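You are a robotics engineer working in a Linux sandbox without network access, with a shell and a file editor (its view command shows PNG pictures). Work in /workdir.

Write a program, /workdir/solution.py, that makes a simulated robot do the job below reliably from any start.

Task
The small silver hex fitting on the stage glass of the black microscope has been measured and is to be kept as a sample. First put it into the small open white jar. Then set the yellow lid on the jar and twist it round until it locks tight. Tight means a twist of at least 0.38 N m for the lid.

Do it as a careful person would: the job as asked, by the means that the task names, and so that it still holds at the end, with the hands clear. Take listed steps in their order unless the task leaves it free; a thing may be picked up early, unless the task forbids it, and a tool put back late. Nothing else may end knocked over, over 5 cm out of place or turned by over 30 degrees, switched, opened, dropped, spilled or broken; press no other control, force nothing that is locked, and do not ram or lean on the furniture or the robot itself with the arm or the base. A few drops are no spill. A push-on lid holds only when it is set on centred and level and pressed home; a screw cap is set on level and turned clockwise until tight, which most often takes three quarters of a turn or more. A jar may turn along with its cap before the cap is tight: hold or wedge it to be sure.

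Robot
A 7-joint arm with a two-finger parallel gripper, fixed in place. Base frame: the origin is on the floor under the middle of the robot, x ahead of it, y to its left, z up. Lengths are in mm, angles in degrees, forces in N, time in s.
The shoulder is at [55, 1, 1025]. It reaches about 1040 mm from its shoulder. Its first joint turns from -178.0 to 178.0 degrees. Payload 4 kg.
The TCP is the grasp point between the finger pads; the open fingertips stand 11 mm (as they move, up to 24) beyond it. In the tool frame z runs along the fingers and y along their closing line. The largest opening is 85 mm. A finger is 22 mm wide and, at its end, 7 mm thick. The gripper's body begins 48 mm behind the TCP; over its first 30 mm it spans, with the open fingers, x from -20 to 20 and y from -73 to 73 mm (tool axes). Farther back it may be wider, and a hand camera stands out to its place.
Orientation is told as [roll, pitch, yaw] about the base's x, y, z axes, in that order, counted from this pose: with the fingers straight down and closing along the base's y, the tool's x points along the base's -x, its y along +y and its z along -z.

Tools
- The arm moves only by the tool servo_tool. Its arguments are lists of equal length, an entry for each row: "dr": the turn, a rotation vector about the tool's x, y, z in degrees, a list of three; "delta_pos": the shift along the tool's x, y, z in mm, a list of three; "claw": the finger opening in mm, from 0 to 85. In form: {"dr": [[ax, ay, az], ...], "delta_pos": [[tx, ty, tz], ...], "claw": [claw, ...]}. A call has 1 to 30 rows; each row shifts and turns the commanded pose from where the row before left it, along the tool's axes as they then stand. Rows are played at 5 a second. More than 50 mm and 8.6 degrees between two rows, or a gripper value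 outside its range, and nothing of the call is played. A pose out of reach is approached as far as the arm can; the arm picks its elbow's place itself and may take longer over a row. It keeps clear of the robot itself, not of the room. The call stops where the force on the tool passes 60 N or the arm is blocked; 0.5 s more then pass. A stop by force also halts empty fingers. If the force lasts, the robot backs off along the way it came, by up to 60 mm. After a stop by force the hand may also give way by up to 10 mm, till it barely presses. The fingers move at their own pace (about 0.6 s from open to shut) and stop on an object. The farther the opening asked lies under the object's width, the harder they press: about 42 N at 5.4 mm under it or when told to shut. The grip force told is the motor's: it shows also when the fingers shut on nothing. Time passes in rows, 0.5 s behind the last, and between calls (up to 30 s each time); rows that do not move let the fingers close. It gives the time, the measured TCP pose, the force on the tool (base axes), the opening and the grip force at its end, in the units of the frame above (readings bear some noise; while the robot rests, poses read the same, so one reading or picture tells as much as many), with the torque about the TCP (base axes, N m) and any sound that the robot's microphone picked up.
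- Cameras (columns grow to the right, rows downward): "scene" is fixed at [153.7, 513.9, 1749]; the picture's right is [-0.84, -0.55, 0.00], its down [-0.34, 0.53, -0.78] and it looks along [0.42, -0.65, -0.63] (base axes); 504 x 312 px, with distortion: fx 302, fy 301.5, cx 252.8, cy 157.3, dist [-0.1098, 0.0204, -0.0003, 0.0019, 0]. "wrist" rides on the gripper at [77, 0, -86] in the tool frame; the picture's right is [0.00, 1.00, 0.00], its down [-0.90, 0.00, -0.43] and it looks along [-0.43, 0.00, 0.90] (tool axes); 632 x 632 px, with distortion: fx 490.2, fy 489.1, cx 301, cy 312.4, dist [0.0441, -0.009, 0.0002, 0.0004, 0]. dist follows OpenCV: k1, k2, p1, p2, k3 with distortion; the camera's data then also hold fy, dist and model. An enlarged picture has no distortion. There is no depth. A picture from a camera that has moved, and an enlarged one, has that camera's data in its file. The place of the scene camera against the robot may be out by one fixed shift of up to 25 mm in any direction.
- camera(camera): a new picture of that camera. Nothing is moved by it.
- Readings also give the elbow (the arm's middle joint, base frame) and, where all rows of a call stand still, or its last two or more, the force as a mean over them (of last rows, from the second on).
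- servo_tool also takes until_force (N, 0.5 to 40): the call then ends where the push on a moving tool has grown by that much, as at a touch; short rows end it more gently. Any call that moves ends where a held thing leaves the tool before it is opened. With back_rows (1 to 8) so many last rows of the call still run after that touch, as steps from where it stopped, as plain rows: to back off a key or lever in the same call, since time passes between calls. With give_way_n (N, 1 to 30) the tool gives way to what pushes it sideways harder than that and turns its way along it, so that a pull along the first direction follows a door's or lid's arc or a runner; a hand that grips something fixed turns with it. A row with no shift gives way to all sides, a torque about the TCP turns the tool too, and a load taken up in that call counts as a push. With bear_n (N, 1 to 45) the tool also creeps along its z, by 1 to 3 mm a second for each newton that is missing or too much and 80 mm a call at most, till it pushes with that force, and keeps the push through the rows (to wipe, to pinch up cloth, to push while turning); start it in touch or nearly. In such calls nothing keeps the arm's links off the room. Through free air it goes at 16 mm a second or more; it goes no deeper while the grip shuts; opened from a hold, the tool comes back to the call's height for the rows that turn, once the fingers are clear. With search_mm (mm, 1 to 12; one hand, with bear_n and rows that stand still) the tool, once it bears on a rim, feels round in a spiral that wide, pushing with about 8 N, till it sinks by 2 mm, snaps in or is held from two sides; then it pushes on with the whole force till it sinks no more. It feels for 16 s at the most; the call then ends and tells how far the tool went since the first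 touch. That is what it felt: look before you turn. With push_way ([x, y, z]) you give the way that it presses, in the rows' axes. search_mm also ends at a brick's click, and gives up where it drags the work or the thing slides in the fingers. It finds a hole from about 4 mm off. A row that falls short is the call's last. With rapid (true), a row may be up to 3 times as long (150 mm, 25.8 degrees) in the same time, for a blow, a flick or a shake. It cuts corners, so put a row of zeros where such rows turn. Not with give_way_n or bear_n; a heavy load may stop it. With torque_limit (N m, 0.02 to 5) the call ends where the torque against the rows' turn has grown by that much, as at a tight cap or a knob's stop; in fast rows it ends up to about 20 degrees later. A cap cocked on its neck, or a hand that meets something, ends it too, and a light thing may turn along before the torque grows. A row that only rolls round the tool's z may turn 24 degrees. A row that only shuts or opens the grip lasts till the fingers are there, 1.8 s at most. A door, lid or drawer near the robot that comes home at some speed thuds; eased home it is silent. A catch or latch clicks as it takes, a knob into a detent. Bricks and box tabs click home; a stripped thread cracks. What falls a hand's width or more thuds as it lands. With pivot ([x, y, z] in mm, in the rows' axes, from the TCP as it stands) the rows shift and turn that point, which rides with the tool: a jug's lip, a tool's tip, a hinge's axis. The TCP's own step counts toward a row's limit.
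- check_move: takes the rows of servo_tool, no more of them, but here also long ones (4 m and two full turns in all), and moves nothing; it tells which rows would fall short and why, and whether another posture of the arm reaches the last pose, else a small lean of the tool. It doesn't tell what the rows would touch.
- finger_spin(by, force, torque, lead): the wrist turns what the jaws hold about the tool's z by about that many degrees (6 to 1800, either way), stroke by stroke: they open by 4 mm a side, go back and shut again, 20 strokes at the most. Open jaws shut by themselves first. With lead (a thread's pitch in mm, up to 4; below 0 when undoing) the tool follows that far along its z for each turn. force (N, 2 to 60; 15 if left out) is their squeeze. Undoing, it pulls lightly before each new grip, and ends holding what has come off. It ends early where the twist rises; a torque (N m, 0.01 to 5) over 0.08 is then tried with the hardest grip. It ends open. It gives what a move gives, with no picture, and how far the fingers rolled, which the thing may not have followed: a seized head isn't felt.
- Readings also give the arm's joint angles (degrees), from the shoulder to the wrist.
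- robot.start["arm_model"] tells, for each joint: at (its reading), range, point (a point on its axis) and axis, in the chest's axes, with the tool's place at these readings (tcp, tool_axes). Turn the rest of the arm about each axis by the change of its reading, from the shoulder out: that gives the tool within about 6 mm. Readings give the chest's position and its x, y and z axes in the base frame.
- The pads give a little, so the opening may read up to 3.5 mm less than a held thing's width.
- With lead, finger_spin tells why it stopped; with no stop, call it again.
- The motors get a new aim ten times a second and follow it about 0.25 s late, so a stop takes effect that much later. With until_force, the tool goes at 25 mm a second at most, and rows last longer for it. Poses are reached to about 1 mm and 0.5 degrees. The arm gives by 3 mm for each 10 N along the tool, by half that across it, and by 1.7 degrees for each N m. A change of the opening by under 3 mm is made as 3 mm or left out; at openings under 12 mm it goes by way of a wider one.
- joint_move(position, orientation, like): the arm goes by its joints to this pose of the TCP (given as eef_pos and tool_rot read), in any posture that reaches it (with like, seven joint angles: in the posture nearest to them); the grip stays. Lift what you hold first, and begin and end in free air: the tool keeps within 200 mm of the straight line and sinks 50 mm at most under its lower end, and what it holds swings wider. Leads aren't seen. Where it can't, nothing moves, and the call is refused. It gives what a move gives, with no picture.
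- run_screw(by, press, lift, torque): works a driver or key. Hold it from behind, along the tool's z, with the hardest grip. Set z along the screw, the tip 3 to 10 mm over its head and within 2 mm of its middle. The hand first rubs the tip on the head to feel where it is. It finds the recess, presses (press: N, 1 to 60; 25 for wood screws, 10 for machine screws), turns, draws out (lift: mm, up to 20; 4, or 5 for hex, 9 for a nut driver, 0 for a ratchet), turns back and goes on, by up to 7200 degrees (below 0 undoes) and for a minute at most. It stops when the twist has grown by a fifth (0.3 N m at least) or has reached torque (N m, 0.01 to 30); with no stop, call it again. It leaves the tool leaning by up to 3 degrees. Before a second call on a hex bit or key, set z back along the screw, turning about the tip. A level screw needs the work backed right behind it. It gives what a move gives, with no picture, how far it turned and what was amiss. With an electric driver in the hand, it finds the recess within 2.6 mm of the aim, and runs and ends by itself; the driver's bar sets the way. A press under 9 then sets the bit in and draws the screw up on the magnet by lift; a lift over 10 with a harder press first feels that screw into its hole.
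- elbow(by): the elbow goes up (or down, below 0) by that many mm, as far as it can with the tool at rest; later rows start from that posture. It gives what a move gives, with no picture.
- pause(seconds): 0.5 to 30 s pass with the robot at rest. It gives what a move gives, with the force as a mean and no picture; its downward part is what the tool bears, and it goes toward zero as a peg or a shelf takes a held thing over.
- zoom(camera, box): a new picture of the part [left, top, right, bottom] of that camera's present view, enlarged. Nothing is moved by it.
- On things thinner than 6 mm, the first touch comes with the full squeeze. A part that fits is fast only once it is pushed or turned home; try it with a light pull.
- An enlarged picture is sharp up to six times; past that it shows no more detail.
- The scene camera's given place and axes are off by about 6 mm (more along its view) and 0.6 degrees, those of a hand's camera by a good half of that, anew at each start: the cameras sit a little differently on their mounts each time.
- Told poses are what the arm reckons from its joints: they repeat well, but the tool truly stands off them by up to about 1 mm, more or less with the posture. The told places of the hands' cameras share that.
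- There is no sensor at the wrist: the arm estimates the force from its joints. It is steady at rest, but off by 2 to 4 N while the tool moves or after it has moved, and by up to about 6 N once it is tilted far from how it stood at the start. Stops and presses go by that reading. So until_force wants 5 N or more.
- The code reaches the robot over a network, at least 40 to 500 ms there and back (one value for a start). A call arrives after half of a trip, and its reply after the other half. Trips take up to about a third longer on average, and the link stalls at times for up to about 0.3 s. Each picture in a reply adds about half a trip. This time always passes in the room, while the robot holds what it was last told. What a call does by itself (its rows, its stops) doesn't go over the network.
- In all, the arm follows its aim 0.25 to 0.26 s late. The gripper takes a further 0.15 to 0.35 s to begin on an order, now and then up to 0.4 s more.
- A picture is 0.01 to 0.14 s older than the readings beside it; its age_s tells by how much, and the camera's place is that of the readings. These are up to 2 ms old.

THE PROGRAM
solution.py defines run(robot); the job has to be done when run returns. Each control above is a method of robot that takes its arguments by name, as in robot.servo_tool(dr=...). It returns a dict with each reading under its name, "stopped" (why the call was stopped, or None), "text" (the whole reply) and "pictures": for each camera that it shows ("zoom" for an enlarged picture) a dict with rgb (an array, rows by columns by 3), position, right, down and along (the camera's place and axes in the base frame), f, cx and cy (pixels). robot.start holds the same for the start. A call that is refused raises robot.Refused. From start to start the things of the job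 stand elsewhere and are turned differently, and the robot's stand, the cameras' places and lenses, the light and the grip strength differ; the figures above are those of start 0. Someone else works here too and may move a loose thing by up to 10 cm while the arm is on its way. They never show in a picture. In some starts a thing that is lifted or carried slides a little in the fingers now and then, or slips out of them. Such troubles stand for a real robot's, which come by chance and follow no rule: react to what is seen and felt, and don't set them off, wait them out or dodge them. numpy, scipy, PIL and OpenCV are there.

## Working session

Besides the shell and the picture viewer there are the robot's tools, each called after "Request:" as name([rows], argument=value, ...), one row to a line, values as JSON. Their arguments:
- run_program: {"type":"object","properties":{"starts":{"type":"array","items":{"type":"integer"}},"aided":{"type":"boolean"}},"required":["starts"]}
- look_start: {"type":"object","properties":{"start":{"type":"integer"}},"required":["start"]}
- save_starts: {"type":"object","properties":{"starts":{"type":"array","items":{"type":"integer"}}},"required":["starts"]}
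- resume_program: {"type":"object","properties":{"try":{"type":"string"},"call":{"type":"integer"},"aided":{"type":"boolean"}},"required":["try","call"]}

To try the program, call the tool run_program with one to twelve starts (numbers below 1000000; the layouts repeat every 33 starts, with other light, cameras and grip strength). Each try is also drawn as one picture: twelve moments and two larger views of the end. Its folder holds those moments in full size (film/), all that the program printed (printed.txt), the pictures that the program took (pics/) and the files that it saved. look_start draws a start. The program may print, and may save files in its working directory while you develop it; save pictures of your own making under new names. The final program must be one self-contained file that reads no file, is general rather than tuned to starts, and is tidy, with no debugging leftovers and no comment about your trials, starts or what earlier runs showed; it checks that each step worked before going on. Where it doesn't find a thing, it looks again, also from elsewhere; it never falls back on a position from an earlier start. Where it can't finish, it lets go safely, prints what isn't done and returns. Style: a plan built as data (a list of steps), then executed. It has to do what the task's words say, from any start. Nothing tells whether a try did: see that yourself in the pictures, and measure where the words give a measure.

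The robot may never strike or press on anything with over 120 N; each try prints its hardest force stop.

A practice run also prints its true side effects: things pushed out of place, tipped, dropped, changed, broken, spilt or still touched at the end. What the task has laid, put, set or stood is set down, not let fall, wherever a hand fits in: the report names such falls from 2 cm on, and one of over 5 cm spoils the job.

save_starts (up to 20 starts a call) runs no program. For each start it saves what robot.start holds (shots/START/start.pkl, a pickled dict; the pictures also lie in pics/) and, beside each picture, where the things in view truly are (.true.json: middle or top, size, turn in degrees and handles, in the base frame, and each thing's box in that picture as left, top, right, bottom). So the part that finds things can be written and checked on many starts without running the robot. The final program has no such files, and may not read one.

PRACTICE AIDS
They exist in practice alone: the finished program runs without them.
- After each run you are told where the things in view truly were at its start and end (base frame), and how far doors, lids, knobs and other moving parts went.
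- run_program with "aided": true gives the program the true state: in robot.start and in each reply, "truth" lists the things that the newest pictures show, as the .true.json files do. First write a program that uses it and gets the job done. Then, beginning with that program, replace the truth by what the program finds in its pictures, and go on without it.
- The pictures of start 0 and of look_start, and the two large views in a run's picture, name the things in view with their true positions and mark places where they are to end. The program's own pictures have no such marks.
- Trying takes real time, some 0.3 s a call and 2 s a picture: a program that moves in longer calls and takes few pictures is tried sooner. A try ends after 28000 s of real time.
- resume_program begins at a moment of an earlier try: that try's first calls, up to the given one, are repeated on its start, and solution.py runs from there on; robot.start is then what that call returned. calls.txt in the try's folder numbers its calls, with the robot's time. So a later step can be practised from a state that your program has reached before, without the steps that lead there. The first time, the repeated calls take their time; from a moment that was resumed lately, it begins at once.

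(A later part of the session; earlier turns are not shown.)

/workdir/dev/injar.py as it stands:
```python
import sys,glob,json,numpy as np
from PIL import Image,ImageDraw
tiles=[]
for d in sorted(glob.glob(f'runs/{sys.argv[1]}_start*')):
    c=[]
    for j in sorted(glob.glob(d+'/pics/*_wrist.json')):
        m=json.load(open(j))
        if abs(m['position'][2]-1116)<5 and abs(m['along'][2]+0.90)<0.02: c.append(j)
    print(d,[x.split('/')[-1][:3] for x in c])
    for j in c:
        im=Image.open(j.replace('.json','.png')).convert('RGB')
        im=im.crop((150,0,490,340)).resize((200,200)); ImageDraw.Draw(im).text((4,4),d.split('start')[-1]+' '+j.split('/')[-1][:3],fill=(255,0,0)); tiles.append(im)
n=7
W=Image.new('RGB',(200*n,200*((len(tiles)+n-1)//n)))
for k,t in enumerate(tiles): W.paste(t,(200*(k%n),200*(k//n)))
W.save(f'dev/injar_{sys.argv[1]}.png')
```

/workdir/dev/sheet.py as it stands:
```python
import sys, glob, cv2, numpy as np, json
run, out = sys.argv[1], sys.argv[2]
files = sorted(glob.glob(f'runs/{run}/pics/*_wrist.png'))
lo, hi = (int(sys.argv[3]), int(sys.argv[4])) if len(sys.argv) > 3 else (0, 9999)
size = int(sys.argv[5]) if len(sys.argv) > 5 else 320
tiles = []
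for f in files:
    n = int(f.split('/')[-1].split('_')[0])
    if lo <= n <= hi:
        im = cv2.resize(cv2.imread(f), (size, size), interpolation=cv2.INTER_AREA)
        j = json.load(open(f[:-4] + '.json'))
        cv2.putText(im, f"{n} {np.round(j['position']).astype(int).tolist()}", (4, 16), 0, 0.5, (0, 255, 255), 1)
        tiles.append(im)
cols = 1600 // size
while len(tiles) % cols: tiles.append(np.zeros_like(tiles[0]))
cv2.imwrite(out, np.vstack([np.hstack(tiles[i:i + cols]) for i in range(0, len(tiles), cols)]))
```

View /workdir/dev/s342.png

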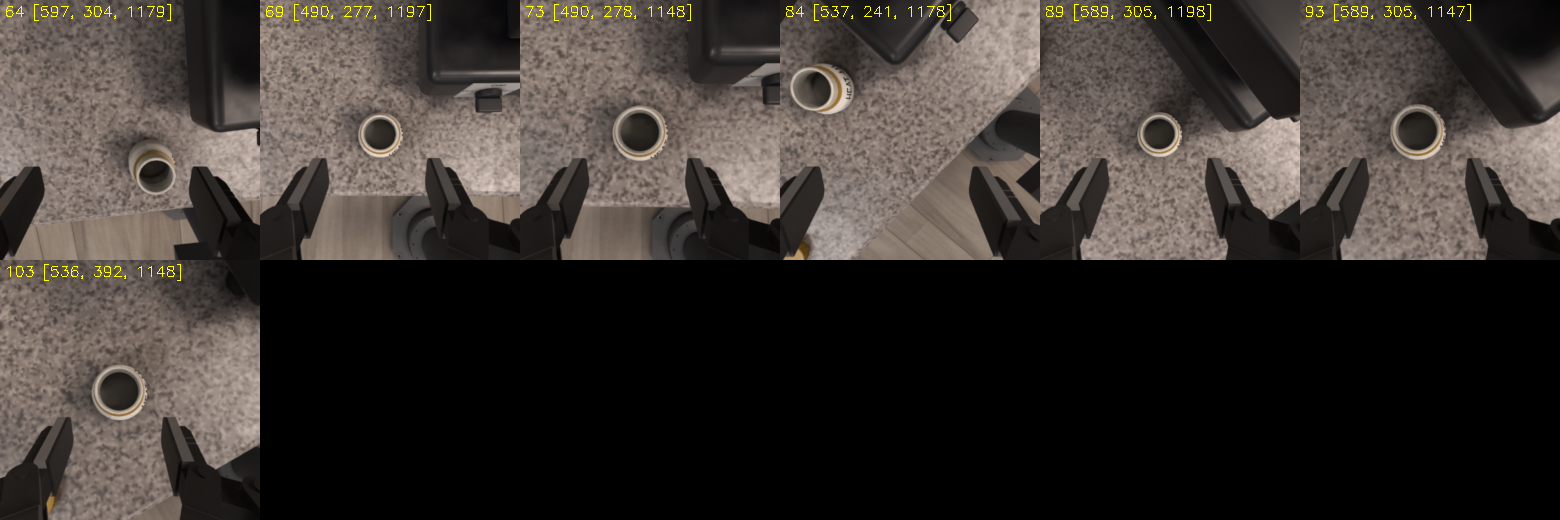

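Request:
run_program(starts=[337,341,343,345,346,347,348,349,350,351,352,353], aided=false)

```text
start 337: the program ran to its end; ended at 382 s after 213 calls; force stops 0; side effects: none; picture: runs/105_start337/film.png
truly, at the start (base frame, mm): hex fitting middle [639.0, 37.0, 1155.0], turned -128.0 degrees; yellow-lidded specimen jar middle [409.0, 467.0, 943.0], turned 63.0 degrees; measuring microscope lamp dial middle [441.0, 160.0, 978.0], turned to 180.0 degrees (shut 0.0, open 180.0); measuring microscope stage middle [590.0, 49.0, 1114.0], slid to 0.0 (shut -20.0, open 20.0); measuring microscope front feed screw middle [424.0, -13.0, 1062.0], turned to 0.0 degrees (shut -3600.0, open 3600.0); measuring microscope cross slide middle [589.0, 50.0, 1062.0], slid to 0.0 (shut -20.0, open 20.0); lid middle [495.0, 470.0, 921.0], turned -90.0 degrees; third counter unit shallow drawer middle [530.0, 405.0, 766.0], slid to 0.0 (shut 0.0, open 394.0); measuring microscope head middle [635.0, 50.0, 1423.0], slid to 10.0 (shut 0.0, open 40.0)
truly, at the end (base frame, mm): yellow-lidded specimen jar middle [410.0, 468.0, 943.0], turned -128.0 degrees; lid middle [410.0, 468.0, 968.0], turned -139.0 degrees; micrometer case middle [595.0, 670.0, 926.0], turned -90.0 degrees; outside micrometer middle [595.0, 665.0, 935.0], turned -90.0 degrees
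truly, parts that move: measuring microscope lamp dial turns from 0 (shut) to 180 (open) degrees: 180 at the start, 180 to 180 on the way, 180 at the end; measuring microscope stage slides from -20 (shut) to 20 (open) mm: 0 at the start, 0 to 0 on the way, 0 at the end; measuring microscope front feed screw turns from -3600 (shut) to 3600 (open) degrees: 0 at the start, 0 to 0 on the way, 0 at the end; measuring microscope cross slide slides from -20 (shut) to 20 (open) mm: 0 at the start, 0 to 0 on the way, 0 at the end; third counter unit shallow drawer slides from 0 (shut) to 394 (open) mm: 0 at the start, 0 to 0 on the way, 0 at the end; measuring microscope head slides from 0 (shut) to 40 (open) mm: 10 at the start, 10 to 10 on the way, 10 at the end; measuring microscope side feed screw turns from -3600 (shut) to 3600 (open) degrees: 0 at the start, 0 to 0 on the way, 0 at the end; measuring microscope focus screw turns from 0 (shut) to 1440 (open) degrees: 360 at the start, 360 to 360 on the way, 360 at the end
The lid bore a twist of 0.46 N m.
The lid bore a twist of 0.58 N m.
The lid bore a twist of 0.46 N m.
The fitting is in the jar and the lid is tight.

start 341: the program ran to its end; ended at 376 s after 194 calls; force stops 0; side effects: none; picture: runs/105_start341/film.png
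truly, at the start (base frame, mm): hex fitting middle [595.0, -196.0, 1155.0], turned -46.0 degrees; yellow-lidded specimen jar middle [631.0, 239.0, 943.0], turned 155.0 degrees; measuring microscope lamp dial middle [491.0, -140.0, 978.0], turned to 180.0 degrees (shut 0.0, open 180.0); measuring microscope stage middle [640.0, -251.0, 1114.0], slid to 0.0 (shut -20.0, open 20.0); measuring microscope front feed screw middle [474.0, -313.0, 1062.0], turned to 0.0 degrees (shut -3600.0, open 3600.0); measuring microscope cross slide middle [639.0, -250.0, 1062.0], slid to 0.0 (shut -20.0, open 20.0); measuring microscope head middle [685.0, -250.0, 1423.0], slid to 10.0 (shut 0.0, open 40.0); lid middle [450.0, 268.0, 921.0], turned -90.0 degrees
truly, at the end (base frame, mm): yellow-lidded specimen jar middle [631.0, 239.0, 943.0], turned -69.0 degrees; lid middle [631.0, 239.0, 968.0], turned 152.0 degrees; instrument case middle [800.0, 188.0, 944.0], turned -90.0 degrees; instrument case middle [750.0, 387.0, 927.0], turned -93.0 degrees; micrometer case middle [550.0, 468.0, 926.0], turned -90.0 degrees; outside micrometer middle [550.0, 463.0, 935.0], turned -90.0 degrees
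truly, parts that move: measuring microscope lamp dial turns from 0 (shut) to 180 (open) degrees: 180 at the start, 180 to 180 on the way, 180 at the end; measuring microscope stage slides from -20 (shut) to 20 (open) mm: 0 at the start, 0 to 0 on the way, 0 at the end; measuring microscope front feed screw turns from -3600 (shut) to 3600 (open) degrees: 0 at the start, 0 to 0 on the way, 0 at the end; measuring microscope cross slide slides from -20 (shut) to 20 (open) mm: 0 at the start, 0 to 0 on the way, 0 at the end; measuring microscope head slides from 0 (shut) to 40 (open) mm: 10 at the start, 10 to 10 on the way, 10 at the end; third counter unit shallow drawer slides from 0 (shut) to 394 (open) mm: 0 at the start, 0 to 0 on the way, 0 at the end; measuring microscope side feed screw turns from -3600 (shut) to 3600 (open) degrees: 0 at the start, 0 to 0 on the way, 0 at the end; fourth counter unit shallow drawer slides from 0 (shut) to 394 (open) mm: 0 at the start, 0 to 0 on the way, 0 at the end
take the fitting: the fitting is not as it was
The lid bore a twist of 0.47 N m.
The lid bore a twist of 0.50 N m.
The lid bore a twist of 0.62 N m.
The fitting is in the jar and the lid is tight.

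start 343: the program ran to its end; ended at 2603 s after 811 calls; force stops 0; side effects: scope fitting on the floor; picture: runs/105_start343/film.png
truly, at the start (base frame, mm): hex fitting middle [693.0, -195.0, 1155.0], turned -36.0 degrees; yellow-lidded specimen jar middle [531.0, 225.0, 943.0], turned -70.0 degrees; lid middle [627.0, 170.0, 921.0], turned -90.0 degrees; measuring microscope lamp dial middle [591.0, -140.0, 978.0], turned to 180.0 degrees (shut 0.0, open 180.0); third counter unit shallow drawer middle [680.0, 105.0, 766.0], slid to 0.0 (shut 0.0, open 394.0); measuring microscope front feed screw middle [574.0, -313.0, 1062.0], turned to 0.0 degrees (shut -3600.0, open 3600.0); micrometer case middle [727.0, 370.0, 926.0], turned -90.0 degrees; measuring microscope stage middle [740.0, -251.0, 1114.0], slid to 0.0 (shut -20.0, open 20.0); measuring microscope cross slide middle [739.0, -250.0, 1062.0], slid to 0.0 (shut -20.0, open 20.0)
truly, at the end (base frame, mm): yellow-lidded specimen jar middle [532.0, 224.0, 943.0], turned -10.0 degrees; lid middle [628.0, 200.0, 921.0], turned -99.0 degrees; outside micrometer middle [727.0, 365.0, 935.0], turned -90.0 degrees; micrometer case middle [727.0, 370.0, 926.0], turned -90.0 degrees; measuring microscope lamp dial middle [591.0, -140.0, 978.0], turned to 180.0 degrees (shut 0.0, open 180.0)
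truly, parts that move: measuring microscope lamp dial turns from 0 (shut) to 180 (open) degrees: 180 at the start, 180 to 180 on the way, 180 at the end; third counter unit shallow drawer slides from 0 (shut) to 394 (open) mm: 0 at the start, 0 to 0 on the way, 0 at the end; measuring microscope front feed screw turns from -3600 (shut) to 3600 (open) degrees: 0 at the start, 0 to 0 on the way, 0 at the end; measuring microscope stage slides from -20 (shut) to 20 (open) mm: 0 at the start, 0 to 0 on the way, 0 at the end; measuring microscope cross slide slides from -20 (shut) to 20 (open) mm: 0 at the start, 0 to 0 on the way, 0 at the end; measuring microscope head slides from 0 (shut) to 40 (open) mm: 10 at the start, 10 to 10 on the way, 10 at the end; measuring microscope side feed screw turns from -3600 (shut) to 3600 (open) degrees: 0 at the start, 0 to 0 on the way, 0 at the end; fourth counter unit shallow drawer slides from 0 (shut) to 394 (open) mm: 0 at the start, 0 to 0 on the way, 0 at the end
take the fitting: the fitting is not as it was
put the fitting into the jar: the arm did not get there (stopped in row 16: the held thing left the tool; the commanded pose is now the measured one)
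put the fitting into the jar: the arm did not get there (stopped in row 5: the held thing left the tool; the commanded pose is now the measured one)
make room round the jar: the arm did not get there (stopped in row 18: the held thing left the tool; the commanded pose is now the measured one)
shift the fitting to where it can be taken: the arm did not get there (stopped in row 5: the held thing left the tool; the commanded pose is now the measured one)
find the fitting: the fitting is not to be seen
find the fitting: the fitting is not to be seen
take the fitting: the fitting is not as it was
find the fitting: the fitting is not to be seen
find the fitting: the fitting is not to be seen
Not done: find the fitting; shift the fitting to where it can be taken; take the fitting; put the fitting into the jar; take the lid; set the lid on the jar; run the lid down its thread; wedge the jar; twist the lid tight; put the jar back.

start 345: the program ran to its end; ended at 376 s after 209 calls; force stops 0; side effects: none; picture: runs/105_start345/film.png
truly, at the start (base frame, mm): hex fitting middle [728.0, -202.0, 1155.0], turned -112.0 degrees; yellow-lidded specimen jar middle [667.0, 45.0, 943.0], turned 175.0 degrees; measuring microscope lamp dial middle [591.0, -140.0, 978.0], turned to 180.0 degrees (shut 0.0, open 180.0); lid middle [602.0, 170.0, 921.0], turned -90.0 degrees; measuring microscope front feed screw middle [574.0, -313.0, 1062.0], turned to 0.0 degrees (shut -3600.0, open 3600.0); measuring microscope stage middle [740.0, -251.0, 1114.0], slid to 0.0 (shut -20.0, open 20.0)
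truly, at the end (base frame, mm): yellow-lidded specimen jar middle [669.0, 44.0, 943.0], turned -52.0 degrees; lid middle [669.0, 43.0, 968.0], turned 145.0 degrees; measuring microscope cross slide middle [739.0, -250.0, 1062.0], slid to 0.0 (shut -20.0, open 20.0); measuring microscope stage middle [740.0, -251.0, 1114.0], slid to 0.0 (shut -20.0, open 20.0); instrument case middle [952.0, 90.0, 944.0], turned -90.0 degrees; measuring microscope front feed screw middle [574.0, -313.0, 1062.0], turned to 0.0 degrees (shut -3600.0, open 3600.0); micrometer case middle [702.0, 370.0, 926.0], turned -90.0 degrees; instrument case middle [902.0, 290.0, 927.0], turned -93.0 degrees
truly, parts that move: measuring microscope lamp dial turns from 0 (shut) to 180 (open) degrees: 180 at the start, 180 to 180 on the way, 180 at the end; measuring microscope front feed screw turns from -3600 (shut) to 3600 (open) degrees: 0 at the start, 0 to 0 on the way, 0 at the end; measuring microscope stage slides from -20 (shut) to 20 (open) mm: 0 at the start, 0 to 0 on the way, 0 at the end; measuring microscope head slides from 0 (shut) to 40 (open) mm: 10 at the start, 10 to 10 on the way, 10 at the end; measuring microscope cross slide slides from -20 (shut) to 20 (open) mm: 0 at the start, 0 to 0 on the way, 0 at the end; third counter unit shallow drawer slides from 0 (shut) to 394 (open) mm: 0 at the start, 0 to 0 on the way, 0 at the end; measuring microscope side feed screw turns from -3600 (shut) to 3600 (open) degrees: 0 at the start, 0 to 0 on the way, 0 at the end; fourth counter unit shallow drawer slides from 0 (shut) to 394 (open) mm: 0 at the start, 0 to 0 on the way, 0 at the end
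The lid bore a twist of 0.51 N m.
The lid bore a twist of 0.57 N m.
The lid bore a twist of 0.58 N m.
The fitting is in the jar and the lid is tight.

start 346: the program ran to its end; ended at 489 s after 240 calls; force stops 0; side effects: none; picture: runs/105_start346/film.png
truly, at the start (base frame, mm): hex fitting middle [776.0, -229.0, 1155.0], turned -167.0 degrees; yellow-lidded specimen jar middle [764.0, -36.0, 943.0], turned -128.0 degrees; measuring microscope lamp dial middle [591.0, -140.0, 978.0], turned to 180.0 degrees (shut 0.0, open 180.0); lid middle [587.0, 170.0, 921.0], turned -90.0 degrees; measuring microscope front feed screw middle [574.0, -313.0, 1062.0], turned to 0.0 degrees (shut -3600.0, open 3600.0); measuring microscope stage middle [740.0, -251.0, 1114.0], slid to 0.0 (shut -20.0, open 20.0); measuring microscope cross slide middle [739.0, -250.0, 1062.0], slid to 0.0 (shut -20.0, open 20.0)
truly, at the end (base frame, mm): yellow-lidded specimen jar middle [772.0, -29.0, 943.0], turned -107.0 degrees; lid middle [772.0, -29.0, 968.0], turned 25.0 degrees; instrument case middle [937.0, 90.0, 944.0], turned -90.0 degrees; measuring microscope lamp dial middle [591.0, -140.0, 978.0], turned to 180.0 degrees (shut 0.0, open 180.0); measuring microscope cross slide middle [739.0, -250.0, 1062.0], slid to 0.0 (shut -20.0, open 20.0); measuring microscope stage middle [740.0, -251.0, 1114.0], slid to 0.0 (shut -20.0, open 20.0); third counter unit shallow drawer middle [680.0, 105.0, 766.0], slid to 0.0 (shut 0.0, open 394.0); instrument case middle [887.0, 290.0, 927.0], turned -93.0 degrees; micrometer case middle [687.0, 370.0, 926.0], turned -90.0 degrees; outside micrometer middle [687.0, 365.0, 935.0], turned -90.0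 degrees; measuring microscope front feed screw middle [574.0, -313.0, 1062.0], turned to 0.0 degrees (shut -3600.0, open 3600.0)
truly, parts that move: measuring microscope lamp dial turns from 0 (shut) to 180 (open) degrees: 180 at the start, 180 to 180 on the way, 180 at the end; measuring microscope front feed screw turns from -3600 (shut) to 3600 (open) degrees: 0 at the start, 0 to 0 on the way, 0 at the end; measuring microscope stage slides from -20 (shut) to 20 (open) mm: 0 at the start, 0 to 0 on the way, 0 at the end; measuring microscope cross slide slides from -20 (shut) to 20 (open) mm: 0 at the start, 0 to 0 on the way, 0 at the end; measuring microscope head slides from 0 (shut) to 40 (open) mm: 10 at the start, 10 to 10 on the way, 10 at the end; third counter unit shallow drawer slides from 0 (shut) to 394 (open) mm: 0 at the start, 0 to 0 on the way, 0 at the end; digital indicator data button slides from 0 (shut) to 3 (open) mm: -0 at the start, -0 to -0 on the way, -0 at the end; measuring microscope side feed screw turns from -3600 (shut) to 3600 (open) degrees: 0 at the start, 0 to 0 on the way, 0 at the end
The lid bore a twist of 0.41 N m.
The lid bore a twist of 0.50 N m.
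The lid bore a twist of 0.55 N m.
The lid bore a twist of 0.53 N m.
The fitting is in the jar and the lid is tight.

start 347: the program ran to its end; ended at 344 s after 184 calls; force stops 0; side effects: none; picture: runs/105_start347/film.png
truly, at the start (base frame, mm): hex fitting middle [363.0, -659.0, 1155.0], turned -140.0 degrees; yellow-lidded specimen jar middle [559.0, -317.0, 943.0], turned -10.0 degrees; lid middle [470.0, -159.0, 921.0], turned -135.0 degrees; outside micrometer middle [678.0, -92.0, 935.0], turned -135.0 degrees; micrometer case middle [682.0, -88.0, 926.0], turned -135.0 degrees; measuring microscope lamp dial middle [319.0, -446.0, 978.0], turned to 180.0 degrees (shut 0.0, open 180.0)
truly, at the end (base frame, mm): yellow-lidded specimen jar middle [560.0, -317.0, 943.0], turned 127.0 degrees; lid middle [560.0, -317.0, 968.0], turned 104.0 degrees; instrument case middle [661.0, -463.0, 944.0], turned -135.0 degrees; measuring microscope lamp dial middle [319.0, -446.0, 978.0], turned to 180.0 degrees (shut 0.0, open 180.0); instrument case middle [767.0, -286.0, 927.0], turned -138.0 degrees; micrometer case middle [682.0, -88.0, 926.0], turned -135.0 degrees; third counter unit shallow drawer middle [555.0, -336.0, 766.0], slid to 0.0 (shut 0.0, open 394.0); outside micrometer middle [678.0, -92.0, 935.0], turned -135.0 degrees; measuring microscope cross slide middle [346.0, -629.0, 1062.0], slid to 0.0 (shut -20.0, open 20.0); measuring microscope stage middle [346.0, -630.0, 1114.0], slid to 0.0 (shut -20.0, open 20.0); measuring microscope front feed screw middle [185.0, -556.0, 1062.0], turned to 0.0 degrees (shut -3600.0, open 3600.0)
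truly, parts that move: measuring microscope lamp dial turns from 0 (shut) to 180 (open) degrees: 180 at the start, 180 to 180 on the way, 180 at the end; measuring microscope front feed screw turns from -3600 (shut) to 3600 (open) degrees: 0 at the start, 0 to 0 on the way, 0 at the end; measuring microscope head slides from 0 (shut) to 40 (open) mm: 10 at the start, 10 to 10 on the way, 10 at the end; measuring microscope stage slides from -20 (shut) to 20 (open) mm: 0 at the start, 0 to 0 on the way, 0 at the end; third counter unit shallow drawer slides from 0 (shut) to 394 (open) mm: 0 at the start, 0 to 0 on the way, 0 at the end; measuring microscope cross slide slides from -20 (shut) to 20 (open) mm: 0 at the start, 0 to 0 on the way, 0 at the end; measuring microscope focus screw turns from 0 (shut) to 1440 (open) degrees: 360 at the start, 360 to 360 on the way, 360 at the end; measuring microscope side feed screw turns from -3600 (shut) to 3600 (open) degrees: 0 at the start, 0 to 0 on the way, 0 at the end
The lid bore a twist of 0.51 N m.
The lid bore a twist of 0.61 N m.
The lid bore a twist of 0.62 N m.
The fitting is in the jar and the lid is tight.

start 348: the program ran to its end; ended at 384 s after 200 calls; force stops 0; side effects: none; picture: runs/105_start348/film.png
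truly, at the start (base frame, mm): hex fitting middle [762.0, -266.0, 1155.0], turned -152.0 degrees; yellow-lidded specimen jar middle [690.0, 118.0, 943.0], turned -58.0 degrees; measuring microscope lamp dial middle [591.0, -140.0, 978.0], turned to 180.0 degrees (shut 0.0, open 180.0); lid middle [550.0, 233.0, 921.0], turned -90.0 degrees; measuring microscope front feed screw middle [574.0, -313.0, 1062.0], turned to 0.0 degrees (shut -3600.0, open 3600.0)
truly, at the end (base frame, mm): yellow-lidded specimen jar middle [691.0, 118.0, 943.0], turned 113.0 degrees; lid middle [691.0, 118.0, 968.0], turned 175.0 degrees; instrument case middle [900.0, 153.0, 944.0], turned -90.0 degrees; measuring microscope cross slide middle [739.0, -250.0, 1062.0], slid to 0.0 (shut -20.0, open 20.0); instrument case middle [850.0, 353.0, 927.0], turned -93.0 degrees; measuring microscope stage middle [740.0, -251.0, 1114.0], slid to 0.0 (shut -20.0, open 20.0); micrometer case middle [650.0, 433.0, 926.0], turned -90.0 degrees; outside micrometer middle [650.0, 428.0, 935.0], turned -90.0 degrees; measuring microscope front feed screw middle [574.0, -313.0, 1062.0], turned to 0.0 degrees (shut -3600.0, open 3600.0)
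truly, parts that move: measuring microscope lamp dial turns from 0 (shut) to 180 (open) degrees: 180 at the start, 180 to 180 on the way, 180 at the end; measuring microscope front feed screw turns from -3600 (shut) to 3600 (open) degrees: 0 at the start, 0 to 0 on the way, 0 at the end; measuring microscope head slides from 0 (shut) to 40 (open) mm: 10 at the start, 10 to 10 on the way, 10 at the end; measuring microscope stage slides from -20 (shut) to 20 (open) mm: 0 at the start, 0 to 0 on the way, 0 at the end; measuring microscope cross slide slides from -20 (shut) to 20 (open) mm: 0 at the start, 0 to 0 on the way, 0 at the end; third counter unit shallow drawer slides from 0 (shut) to 394 (open) mm: 0 at the start, 0 to 0 on the way, 0 at the end; measuring microscope side feed screw turns from -3600 (shut) to 3600 (open) degrees: 0 at the start, 0 to 0 on the way, 0 at the end; fourth counter unit shallow drawer slides from 0 (shut) to 394 (open) mm: 0 at the start, 0 to 0 on the way, 0 at the end
make room round the jar: the jar is not where it was
put the fitting into the jar: the jar is not where it was
The lid bore a twist of 0.48 N m.
The lid bore a twist of 0.52 N m.
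The lid bore a twist of 0.55 N m.
The fitting is in the jar and the lid is tight.

start 349: the program ran to its end; ended at 593 s after 336 calls; force stops 0; side effects: none; picture: runs/105_start349/film.png
truly, at the start (base frame, mm): hex fitting middle [473.0, -764.0, 1155.0], turned 77.0 degrees; yellow-lidded specimen jar middle [535.0, -526.0, 943.0], turned 138.0 degrees; lid middle [580.0, -269.0, 921.0], turned -135.0 degrees; outside micrometer middle [788.0, -201.0, 935.0], turned -135.0 degrees; micrometer case middle [792.0, -198.0, 926.0], turned -135.0 degrees
truly, at the end (base frame, mm): yellow-lidded specimen jar middle [542.0, -519.0, 943.0], turned -87.0 degrees; lid middle [542.0, -519.0, 968.0], turned -169.0 degrees; measuring microscope lamp dial middle [425.0, -552.0, 978.0], turned to 180.0 degrees (shut 0.0, open 180.0); instrument case middle [779.0, -580.0, 944.0], turned -130.0 degrees; third counter unit shallow drawer middle [661.0, -442.0, 766.0], slid to 0.0 (shut 0.0, open 394.0); measuring microscope cross slide middle [452.0, -735.0, 1062.0], slid to 0.0 (shut -20.0, open 20.0); measuring microscope stage middle [452.0, -736.0, 1114.0], slid to 0.0 (shut -20.0, open 20.0); instrument case middle [877.0, -396.0, 927.0], turned -138.0 degrees; measuring microscope front feed screw middle [291.0, -662.0, 1062.0], turned to 0.0 degrees (shut -3600.0, open 3600.0); micrometer case middle [792.0, -198.0, 926.0], turned -135.0 degrees; outside micrometer middle [788.0, -201.0, 935.0], turned -135.0 degrees
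truly, parts that move: measuring microscope lamp dial turns from 0 (shut) to 180 (open) degrees: 180 at the start, 180 to 180 on the way, 180 at the end; third counter unit shallow drawer slides from 0 (shut) to 394 (open) mm: 0 at the start, 0 to 0 on the way, 0 at the end; measuring microscope cross slide slides from -20 (shut) to 20 (open) mm: 0 at the start, 0 to 0 on the way, 0 at the end; measuring microscope stage slides from -20 (shut) to 20 (open) mm: 0 at the start, 0 to 0 on the way, 0 at the end; measuring microscope front feed screw turns from -3600 (shut) to 3600 (open) degrees: 0 at the start, 0 to 0 on the way, 0 at the end; fourth counter unit shallow drawer slides from 0 (shut) to 394 (open) mm: 0 at the start, 0 to 0 on the way, 0 at the end; measuring microscope head slides from 0 (shut) to 40 (open) mm: 10 at the start, 10 to 10 on the way, 10 at the end; measuring microscope side feed screw turns from -3600 (shut) to 3600 (open) degrees: 0 at the start, 0 to 0 on the way, 0 at the end
take the fitting: the arm did not get there (stopped in row 3: the held thing left the tool; the commanded pose is now the measured one)
take the fitting: the fitting is not as it was
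put the fitting into the jar: the arm did not get there (stopped in row 11: the held thing left the tool; the commanded pose is now the measured one)
wedge the jar: the jar has slipped from the fingers
The lid bore a twist of 0.47 N m.
The lid bore a twist of 0.53 N m.
The lid bore a twist of 0.56 N m.
The fitting is in the jar and the lid is tight.

start 350: the program ran to its end; ended at 395 s after 205 calls; force stops 0; side effects: none; picture: runs/105_start350/film.png
truly, at the start (base frame, mm): hex fitting middle [754.0, 35.0, 1155.0], turned -176.0 degrees; yellow-lidded specimen jar middle [622.0, 175.0, 943.0], turned -63.0 degrees; measuring microscope lamp dial middle [623.0, 0.0, 978.0], turned to 180.0 degrees (shut 0.0, open 180.0); measuring microscope front feed screw middle [733.0, -134.0, 1062.0], turned to 0.0 degrees (shut -3600.0, open 3600.0); measuring microscope stage middle [807.0, 28.0, 1114.0], slid to 0.0 (shut -20.0, open 20.0); measuring microscope cross slide middle [806.0, 27.0, 1062.0], slid to 0.0 (shut -20.0, open 20.0); lid middle [325.0, 241.0, 921.0], turned -45.0 degrees
truly, at the end (base frame, mm): yellow-lidded specimen jar middle [607.0, 191.0, 943.0], turned 45.0 degrees; lid middle [607.0, 191.0, 968.0], turned -176.0 degrees; measuring microscope lamp dial middle [623.0, 0.0, 978.0], turned to 180.0 degrees (shut 0.0, open 180.0); instrument case middle [629.0, 432.0, 944.0], turned -45.0 degrees; measuring microscope cross slide middle [806.0, 27.0, 1062.0], slid to 0.0 (shut -20.0, open 20.0); measuring microscope stage middle [807.0, 28.0, 1114.0], slid to 0.0 (shut -20.0, open 20.0); instrument case middle [452.0, 538.0, 927.0], turned -48.0 degrees; micrometer case middle [254.0, 453.0, 926.0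], turned -45.0 degrees
truly, parts that move: measuring microscope lamp dial turns from 0 (shut) to 180 (open) degrees: 180 at the start, 180 to 180 on the way, 180 at the end; measuring microscope front feed screw turns from -3600 (shut) to 3600 (open) degrees: 0 at the start, 0 to 0 on the way, 0 at the end; measuring microscope stage slides from -20 (shut) to 20 (open) mm: 0 at the start, 0 to 0 on the way, 0 at the end; measuring microscope cross slide slides from -20 (shut) to 20 (open) mm: 0 at the start, 0 to 0 on the way, 0 at the end; measuring microscope head slides from 0 (shut) to 40 (open) mm: 10 at the start, 10 to 10 on the way, 10 at the end; third counter unit shallow drawer slides from 0 (shut) to 394 (open) mm: 0 at the start, 0 to 0 on the way, 0 at the end; measuring microscope side feed screw turns from -3600 (shut) to 3600 (open) degrees: 0 at the start, 0 to 0 on the way, 0 at the end; fourth counter unit shallow drawer slides from 0 (shut) to 394 (open) mm: 0 at the start, 0 to 0 on the way, 0 at the end
The lid bore a twist of 0.46 N m.
The lid bore a twist of 0.46 N m.
The lid bore a twist of 0.47 N m.
The fitting is in the jar and the lid is tight.

start 351: the program ran to its end; ended at 449 s after 242 calls; force stops 0; side effects: none; picture: runs/105_start351/film.png
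truly, at the start (base frame, mm): hex fitting middle [705.0, 197.0, 1155.0], turned -68.0 degrees; yellow-lidded specimen jar middle [400.0, 348.0, 943.0], turned -2.0 degrees; measuring microscope lamp dial middle [481.0, 142.0, 978.0], turned to 180.0 degrees (shut 0.0, open 180.0); measuring microscope front feed screw middle [591.0, 8.0, 1062.0], turned to 0.0 degrees (shut -3600.0, open 3600.0); measuring microscope stage middle [665.0, 169.0, 1114.0], slid to 0.0 (shut -20.0, open 20.0); measuring microscope cross slide middle [664.0, 169.0, 1062.0], slid to 0.0 (shut -20.0, open 20.0); lid middle [265.0, 364.0, 921.0], turned -45.0 degrees
truly, at the end (base frame, mm): yellow-lidded specimen jar middle [401.0, 350.0, 943.0], turned 83.0 degrees; lid middle [401.0, 350.0, 968.0], turned 103.0 degrees; measuring microscope cross slide middle [664.0, 169.0, 1062.0], slid to 0.0 (shut -20.0, open 20.0); measuring microscope stage middle [665.0, 169.0, 1114.0], slid to 0.0 (shut -20.0, open 20.0); instrument case middle [569.0, 555.0, 944.0], turned -45.0 degrees; micrometer case middle [194.0, 576.0, 926.0], turned -45.0 degrees; measuring microscope front feed screw middle [591.0, 8.0, 1062.0], turned to 0.0 degrees (shut -3600.0, open 3600.0)
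truly, parts that move: measuring microscope lamp dial turns from 0 (shut) to 180 (open) degrees: 180 at the start, 180 to 180 on the way, 180 at the end; measuring microscope front feed screw turns from -3600 (shut) to 3600 (open) degrees: 0 at the start, 0 to 0 on the way, 0 at the end; measuring microscope stage slides from -20 (shut) to 20 (open) mm: 0 at the start, 0 to 0 on the way, 0 at the end; measuring microscope cross slide slides from -20 (shut) to 20 (open) mm: 0 at the start, 0 to 0 on the way, 0 at the end; measuring microscope head slides from 0 (shut) to 40 (open) mm: 10 at the start, 10 to 10 on the way, 10 at the end; measuring microscope side feed screw turns from -3600 (shut) to 3600 (open) degrees: 0 at the start, 0 to 0 on the way, 0 at the end; fourth counter unit shallow drawer slides from 0 (shut) to 394 (open) mm: 0 at the start, 0 to 0 on the way, 0 at the end
make room round the jar: the jar is not where it was
take the fitting: the arm did not get there (stopped in row 3: the held thing left the tool; the commanded pose is now the measured one)
The lid bore a twist of 0.41 N m.
The lid bore a twist of 0.47 N m.
The lid bore a twist of 0.45 N m.
The lid bore a twist of 0.48 N m.
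The fitting is in the jar and the lid is tight.

start 352: the program ran to its end; ended at 457 s after 220 calls; force stops 0; side effects: none; picture: runs/105_start352/film.png
truly, at the start (base frame, mm): hex fitting middle [507.0, 450.0, 1155.0], turned -92.0 degrees; yellow-lidded specimen jar middle [214.0, 570.0, 943.0], turned -121.0 degrees; measuring microscope front feed screw middle [513.0, 324.0, 1062.0], turned to 0.0 degrees (shut -3600.0, open 3600.0); measuring microscope lamp dial middle [340.0, 341.0, 978.0], turned to 180.0 degrees (shut 0.0, open 180.0)
truly, at the end (base frame, mm): yellow-lidded specimen jar middle [202.0, 571.0, 943.0], turned -18.0 degrees; lid middle [202.0, 571.0, 968.0], turned 120.0 degrees; instrument case middle [110.0, 613.0, 944.0], turned 0.0 degrees; measuring microscope cross slide middle [450.0, 489.0, 1062.0], slid to 0.0 (shut -20.0, open 20.0); measuring microscope stage middle [451.0, 490.0, 1114.0], slid to 0.0 (shut -20.0, open 20.0); instrument case middle [-90.0, 563.0, 927.0], turned -3.0 degrees; measuring microscope lamp dial middle [340.0, 341.0, 978.0], turned to 180.0 degrees (shut 0.0, open 180.0); third counter unit shallow drawer middle [95.0, 430.0, 766.0], slid to 0.0 (shut 0.0, open 394.0); measuring microscope front feed screw middle [513.0, 324.0, 1062.0], turned to 0.0 degrees (shut -3600.0, open 3600.0); micrometer case middle [-170.0, 363.0, 926.0], turned 0.0 degrees; measuring microscope head middle [450.0, 535.0, 1423.0], slid to 10.0 (shut 0.0, open 40.0)
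truly, parts that move: measuring microscope front feed screw turns from -3600 (shut) to 3600 (open) degrees: 0 at the start, 0 to 0 on the way, 0 at the end; measuring microscope lamp dial turns from 0 (shut) to 180 (open) degrees: 180 at the start, 180 to 180 on the way, 180 at the end; measuring microscope head slides from 0 (shut) to 40 (open) mm: 10 at the start, 10 to 10 on the way, 10 at the end; measuring microscope stage slides from -20 (shut) to 20 (open) mm: 0 at the start, 0 to 0 on the way, 0 at the end; measuring microscope cross slide slides from -20 (shut) to 20 (open) mm: 0 at the start, 0 to 0 on the way, 0 at the end; third counter unit shallow drawer slides from 0 (shut) to 394 (open) mm: 0 at the start, 0 to 0 on the way, 0 at the end; fourth counter unit shallow drawer slides from 0 (shut) to 394 (open) mm: 0 at the start, 0 to 0 on the way, 0 at the end; measuring microscope side feed screw turns from -3600 (shut) to 3600 (open) degrees: 0 at the start, 0 to 0 on the way, 0 at the end
The lid bore a twist of 0.48 N m.
The lid bore a twist of 0.47 N m.
The lid bore a twist of 0.51 N m.
The fitting is in the jar and the lid is tight.

start 353: the program ran to its end; ended at 503 s after 270 calls; force stops 0; side effects: none; picture: runs/105_start353/film.png
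truly, at the start (base frame, mm): hex fitting middle [736.0, -191.0, 1155.0], turned -17.0 degrees; yellow-lidded specimen jar middle [505.0, -47.0, 943.0], turned -93.0 degrees; measuring microscope lamp dial middle [591.0, -140.0, 978.0], turned to 180.0 degrees (shut 0.0, open 180.0); lid middle [550.0, 139.0, 921.0], turned -90.0 degrees; measuring microscope front feed screw middle [574.0, -313.0, 1062.0], turned to 0.0 degrees (shut -3600.0, open 3600.0); measuring microscope stage middle [740.0, -251.0, 1114.0], slid to 0.0 (shut -20.0, open 20.0); measuring microscope cross slide middle [739.0, -250.0, 1062.0], slid to 0.0 (shut -20.0, open 20.0)
truly, at the end (base frame, mm): yellow-lidded specimen jar middle [521.0, -30.0, 943.0], turned 31.0 degrees; lid middle [521.0, -30.0, 968.0], turned 150.0 degrees; measuring microscope lamp dial middle [591.0, -140.0, 978.0], turned to 180.0 degrees (shut 0.0, open 180.0); measuring microscope front feed screw middle [574.0, -313.0, 1062.0], turned to 0.0 degrees (shut -3600.0, open 3600.0); measuring microscope cross slide middle [739.0, -250.0, 1062.0], slid to 0.0 (shut -20.0, open 20.0); measuring microscope stage middle [740.0, -251.0, 1114.0], slid to 0.0 (shut -20.0, open 20.0); micrometer case middle [650.0, 339.0, 926.0], turned -90.0 degrees; instrument case middle [900.0, 59.0, 944.0], turned -90.0 degrees
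truly, parts that move: measuring microscope lamp dial turns from 0 (shut) to 180 (open) degrees: 180 at the start, 180 to 180 on the way, 180 at the end; measuring microscope front feed screw turns from -3600 (shut) to 3600 (open) degrees: 0 at the start, 0 to 0 on the way, 0 at the end; measuring microscope stage slides from -20 (shut) to 20 (open) mm: 0 at the start, 0 to 0 on the way, 0 at the end; measuring microscope cross slide slides from -20 (shut) to 20 (open) mm: 0 at the start, 0 to 0 on the way, 0 at the end; measuring microscope head slides from 0 (shut) to 40 (open) mm: 10 at the start, 10 to 10 on the way, 10 at the end; third counter unit shallow drawer slides from 0 (shut) to 394 (open) mm: 0 at the start, 0 to 0 on the way, 0 at the end; measuring microscope side feed screw turns from -3600 (shut) to 3600 (open) degrees: 0 at the start, 0 to 0 on the way, 0 at the end; fourth counter unit shallow drawer slides from 0 (shut) to 394 (open) mm: 0 at the start, 0 to 0 on the way, 0 at the end
take the fitting: the fitting is not as it was
put the fitting into the jar: the jar is not where it was
The lid bore a twist of 0.46 N m.
The lid bore a twist of 0.55 N m.
The lid bore a twist of 0.58 N m.
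The fitting is in the jar and the lid is tight.
```

```bash
cd /workdir && python dev/injar.py 105 >/dev/null && python dev/sheet.py 105_start343 dev/s343.png 60 330 200 && grep -n "" runs/105_start343/calls.txt | wc -l
```

```text
811
```

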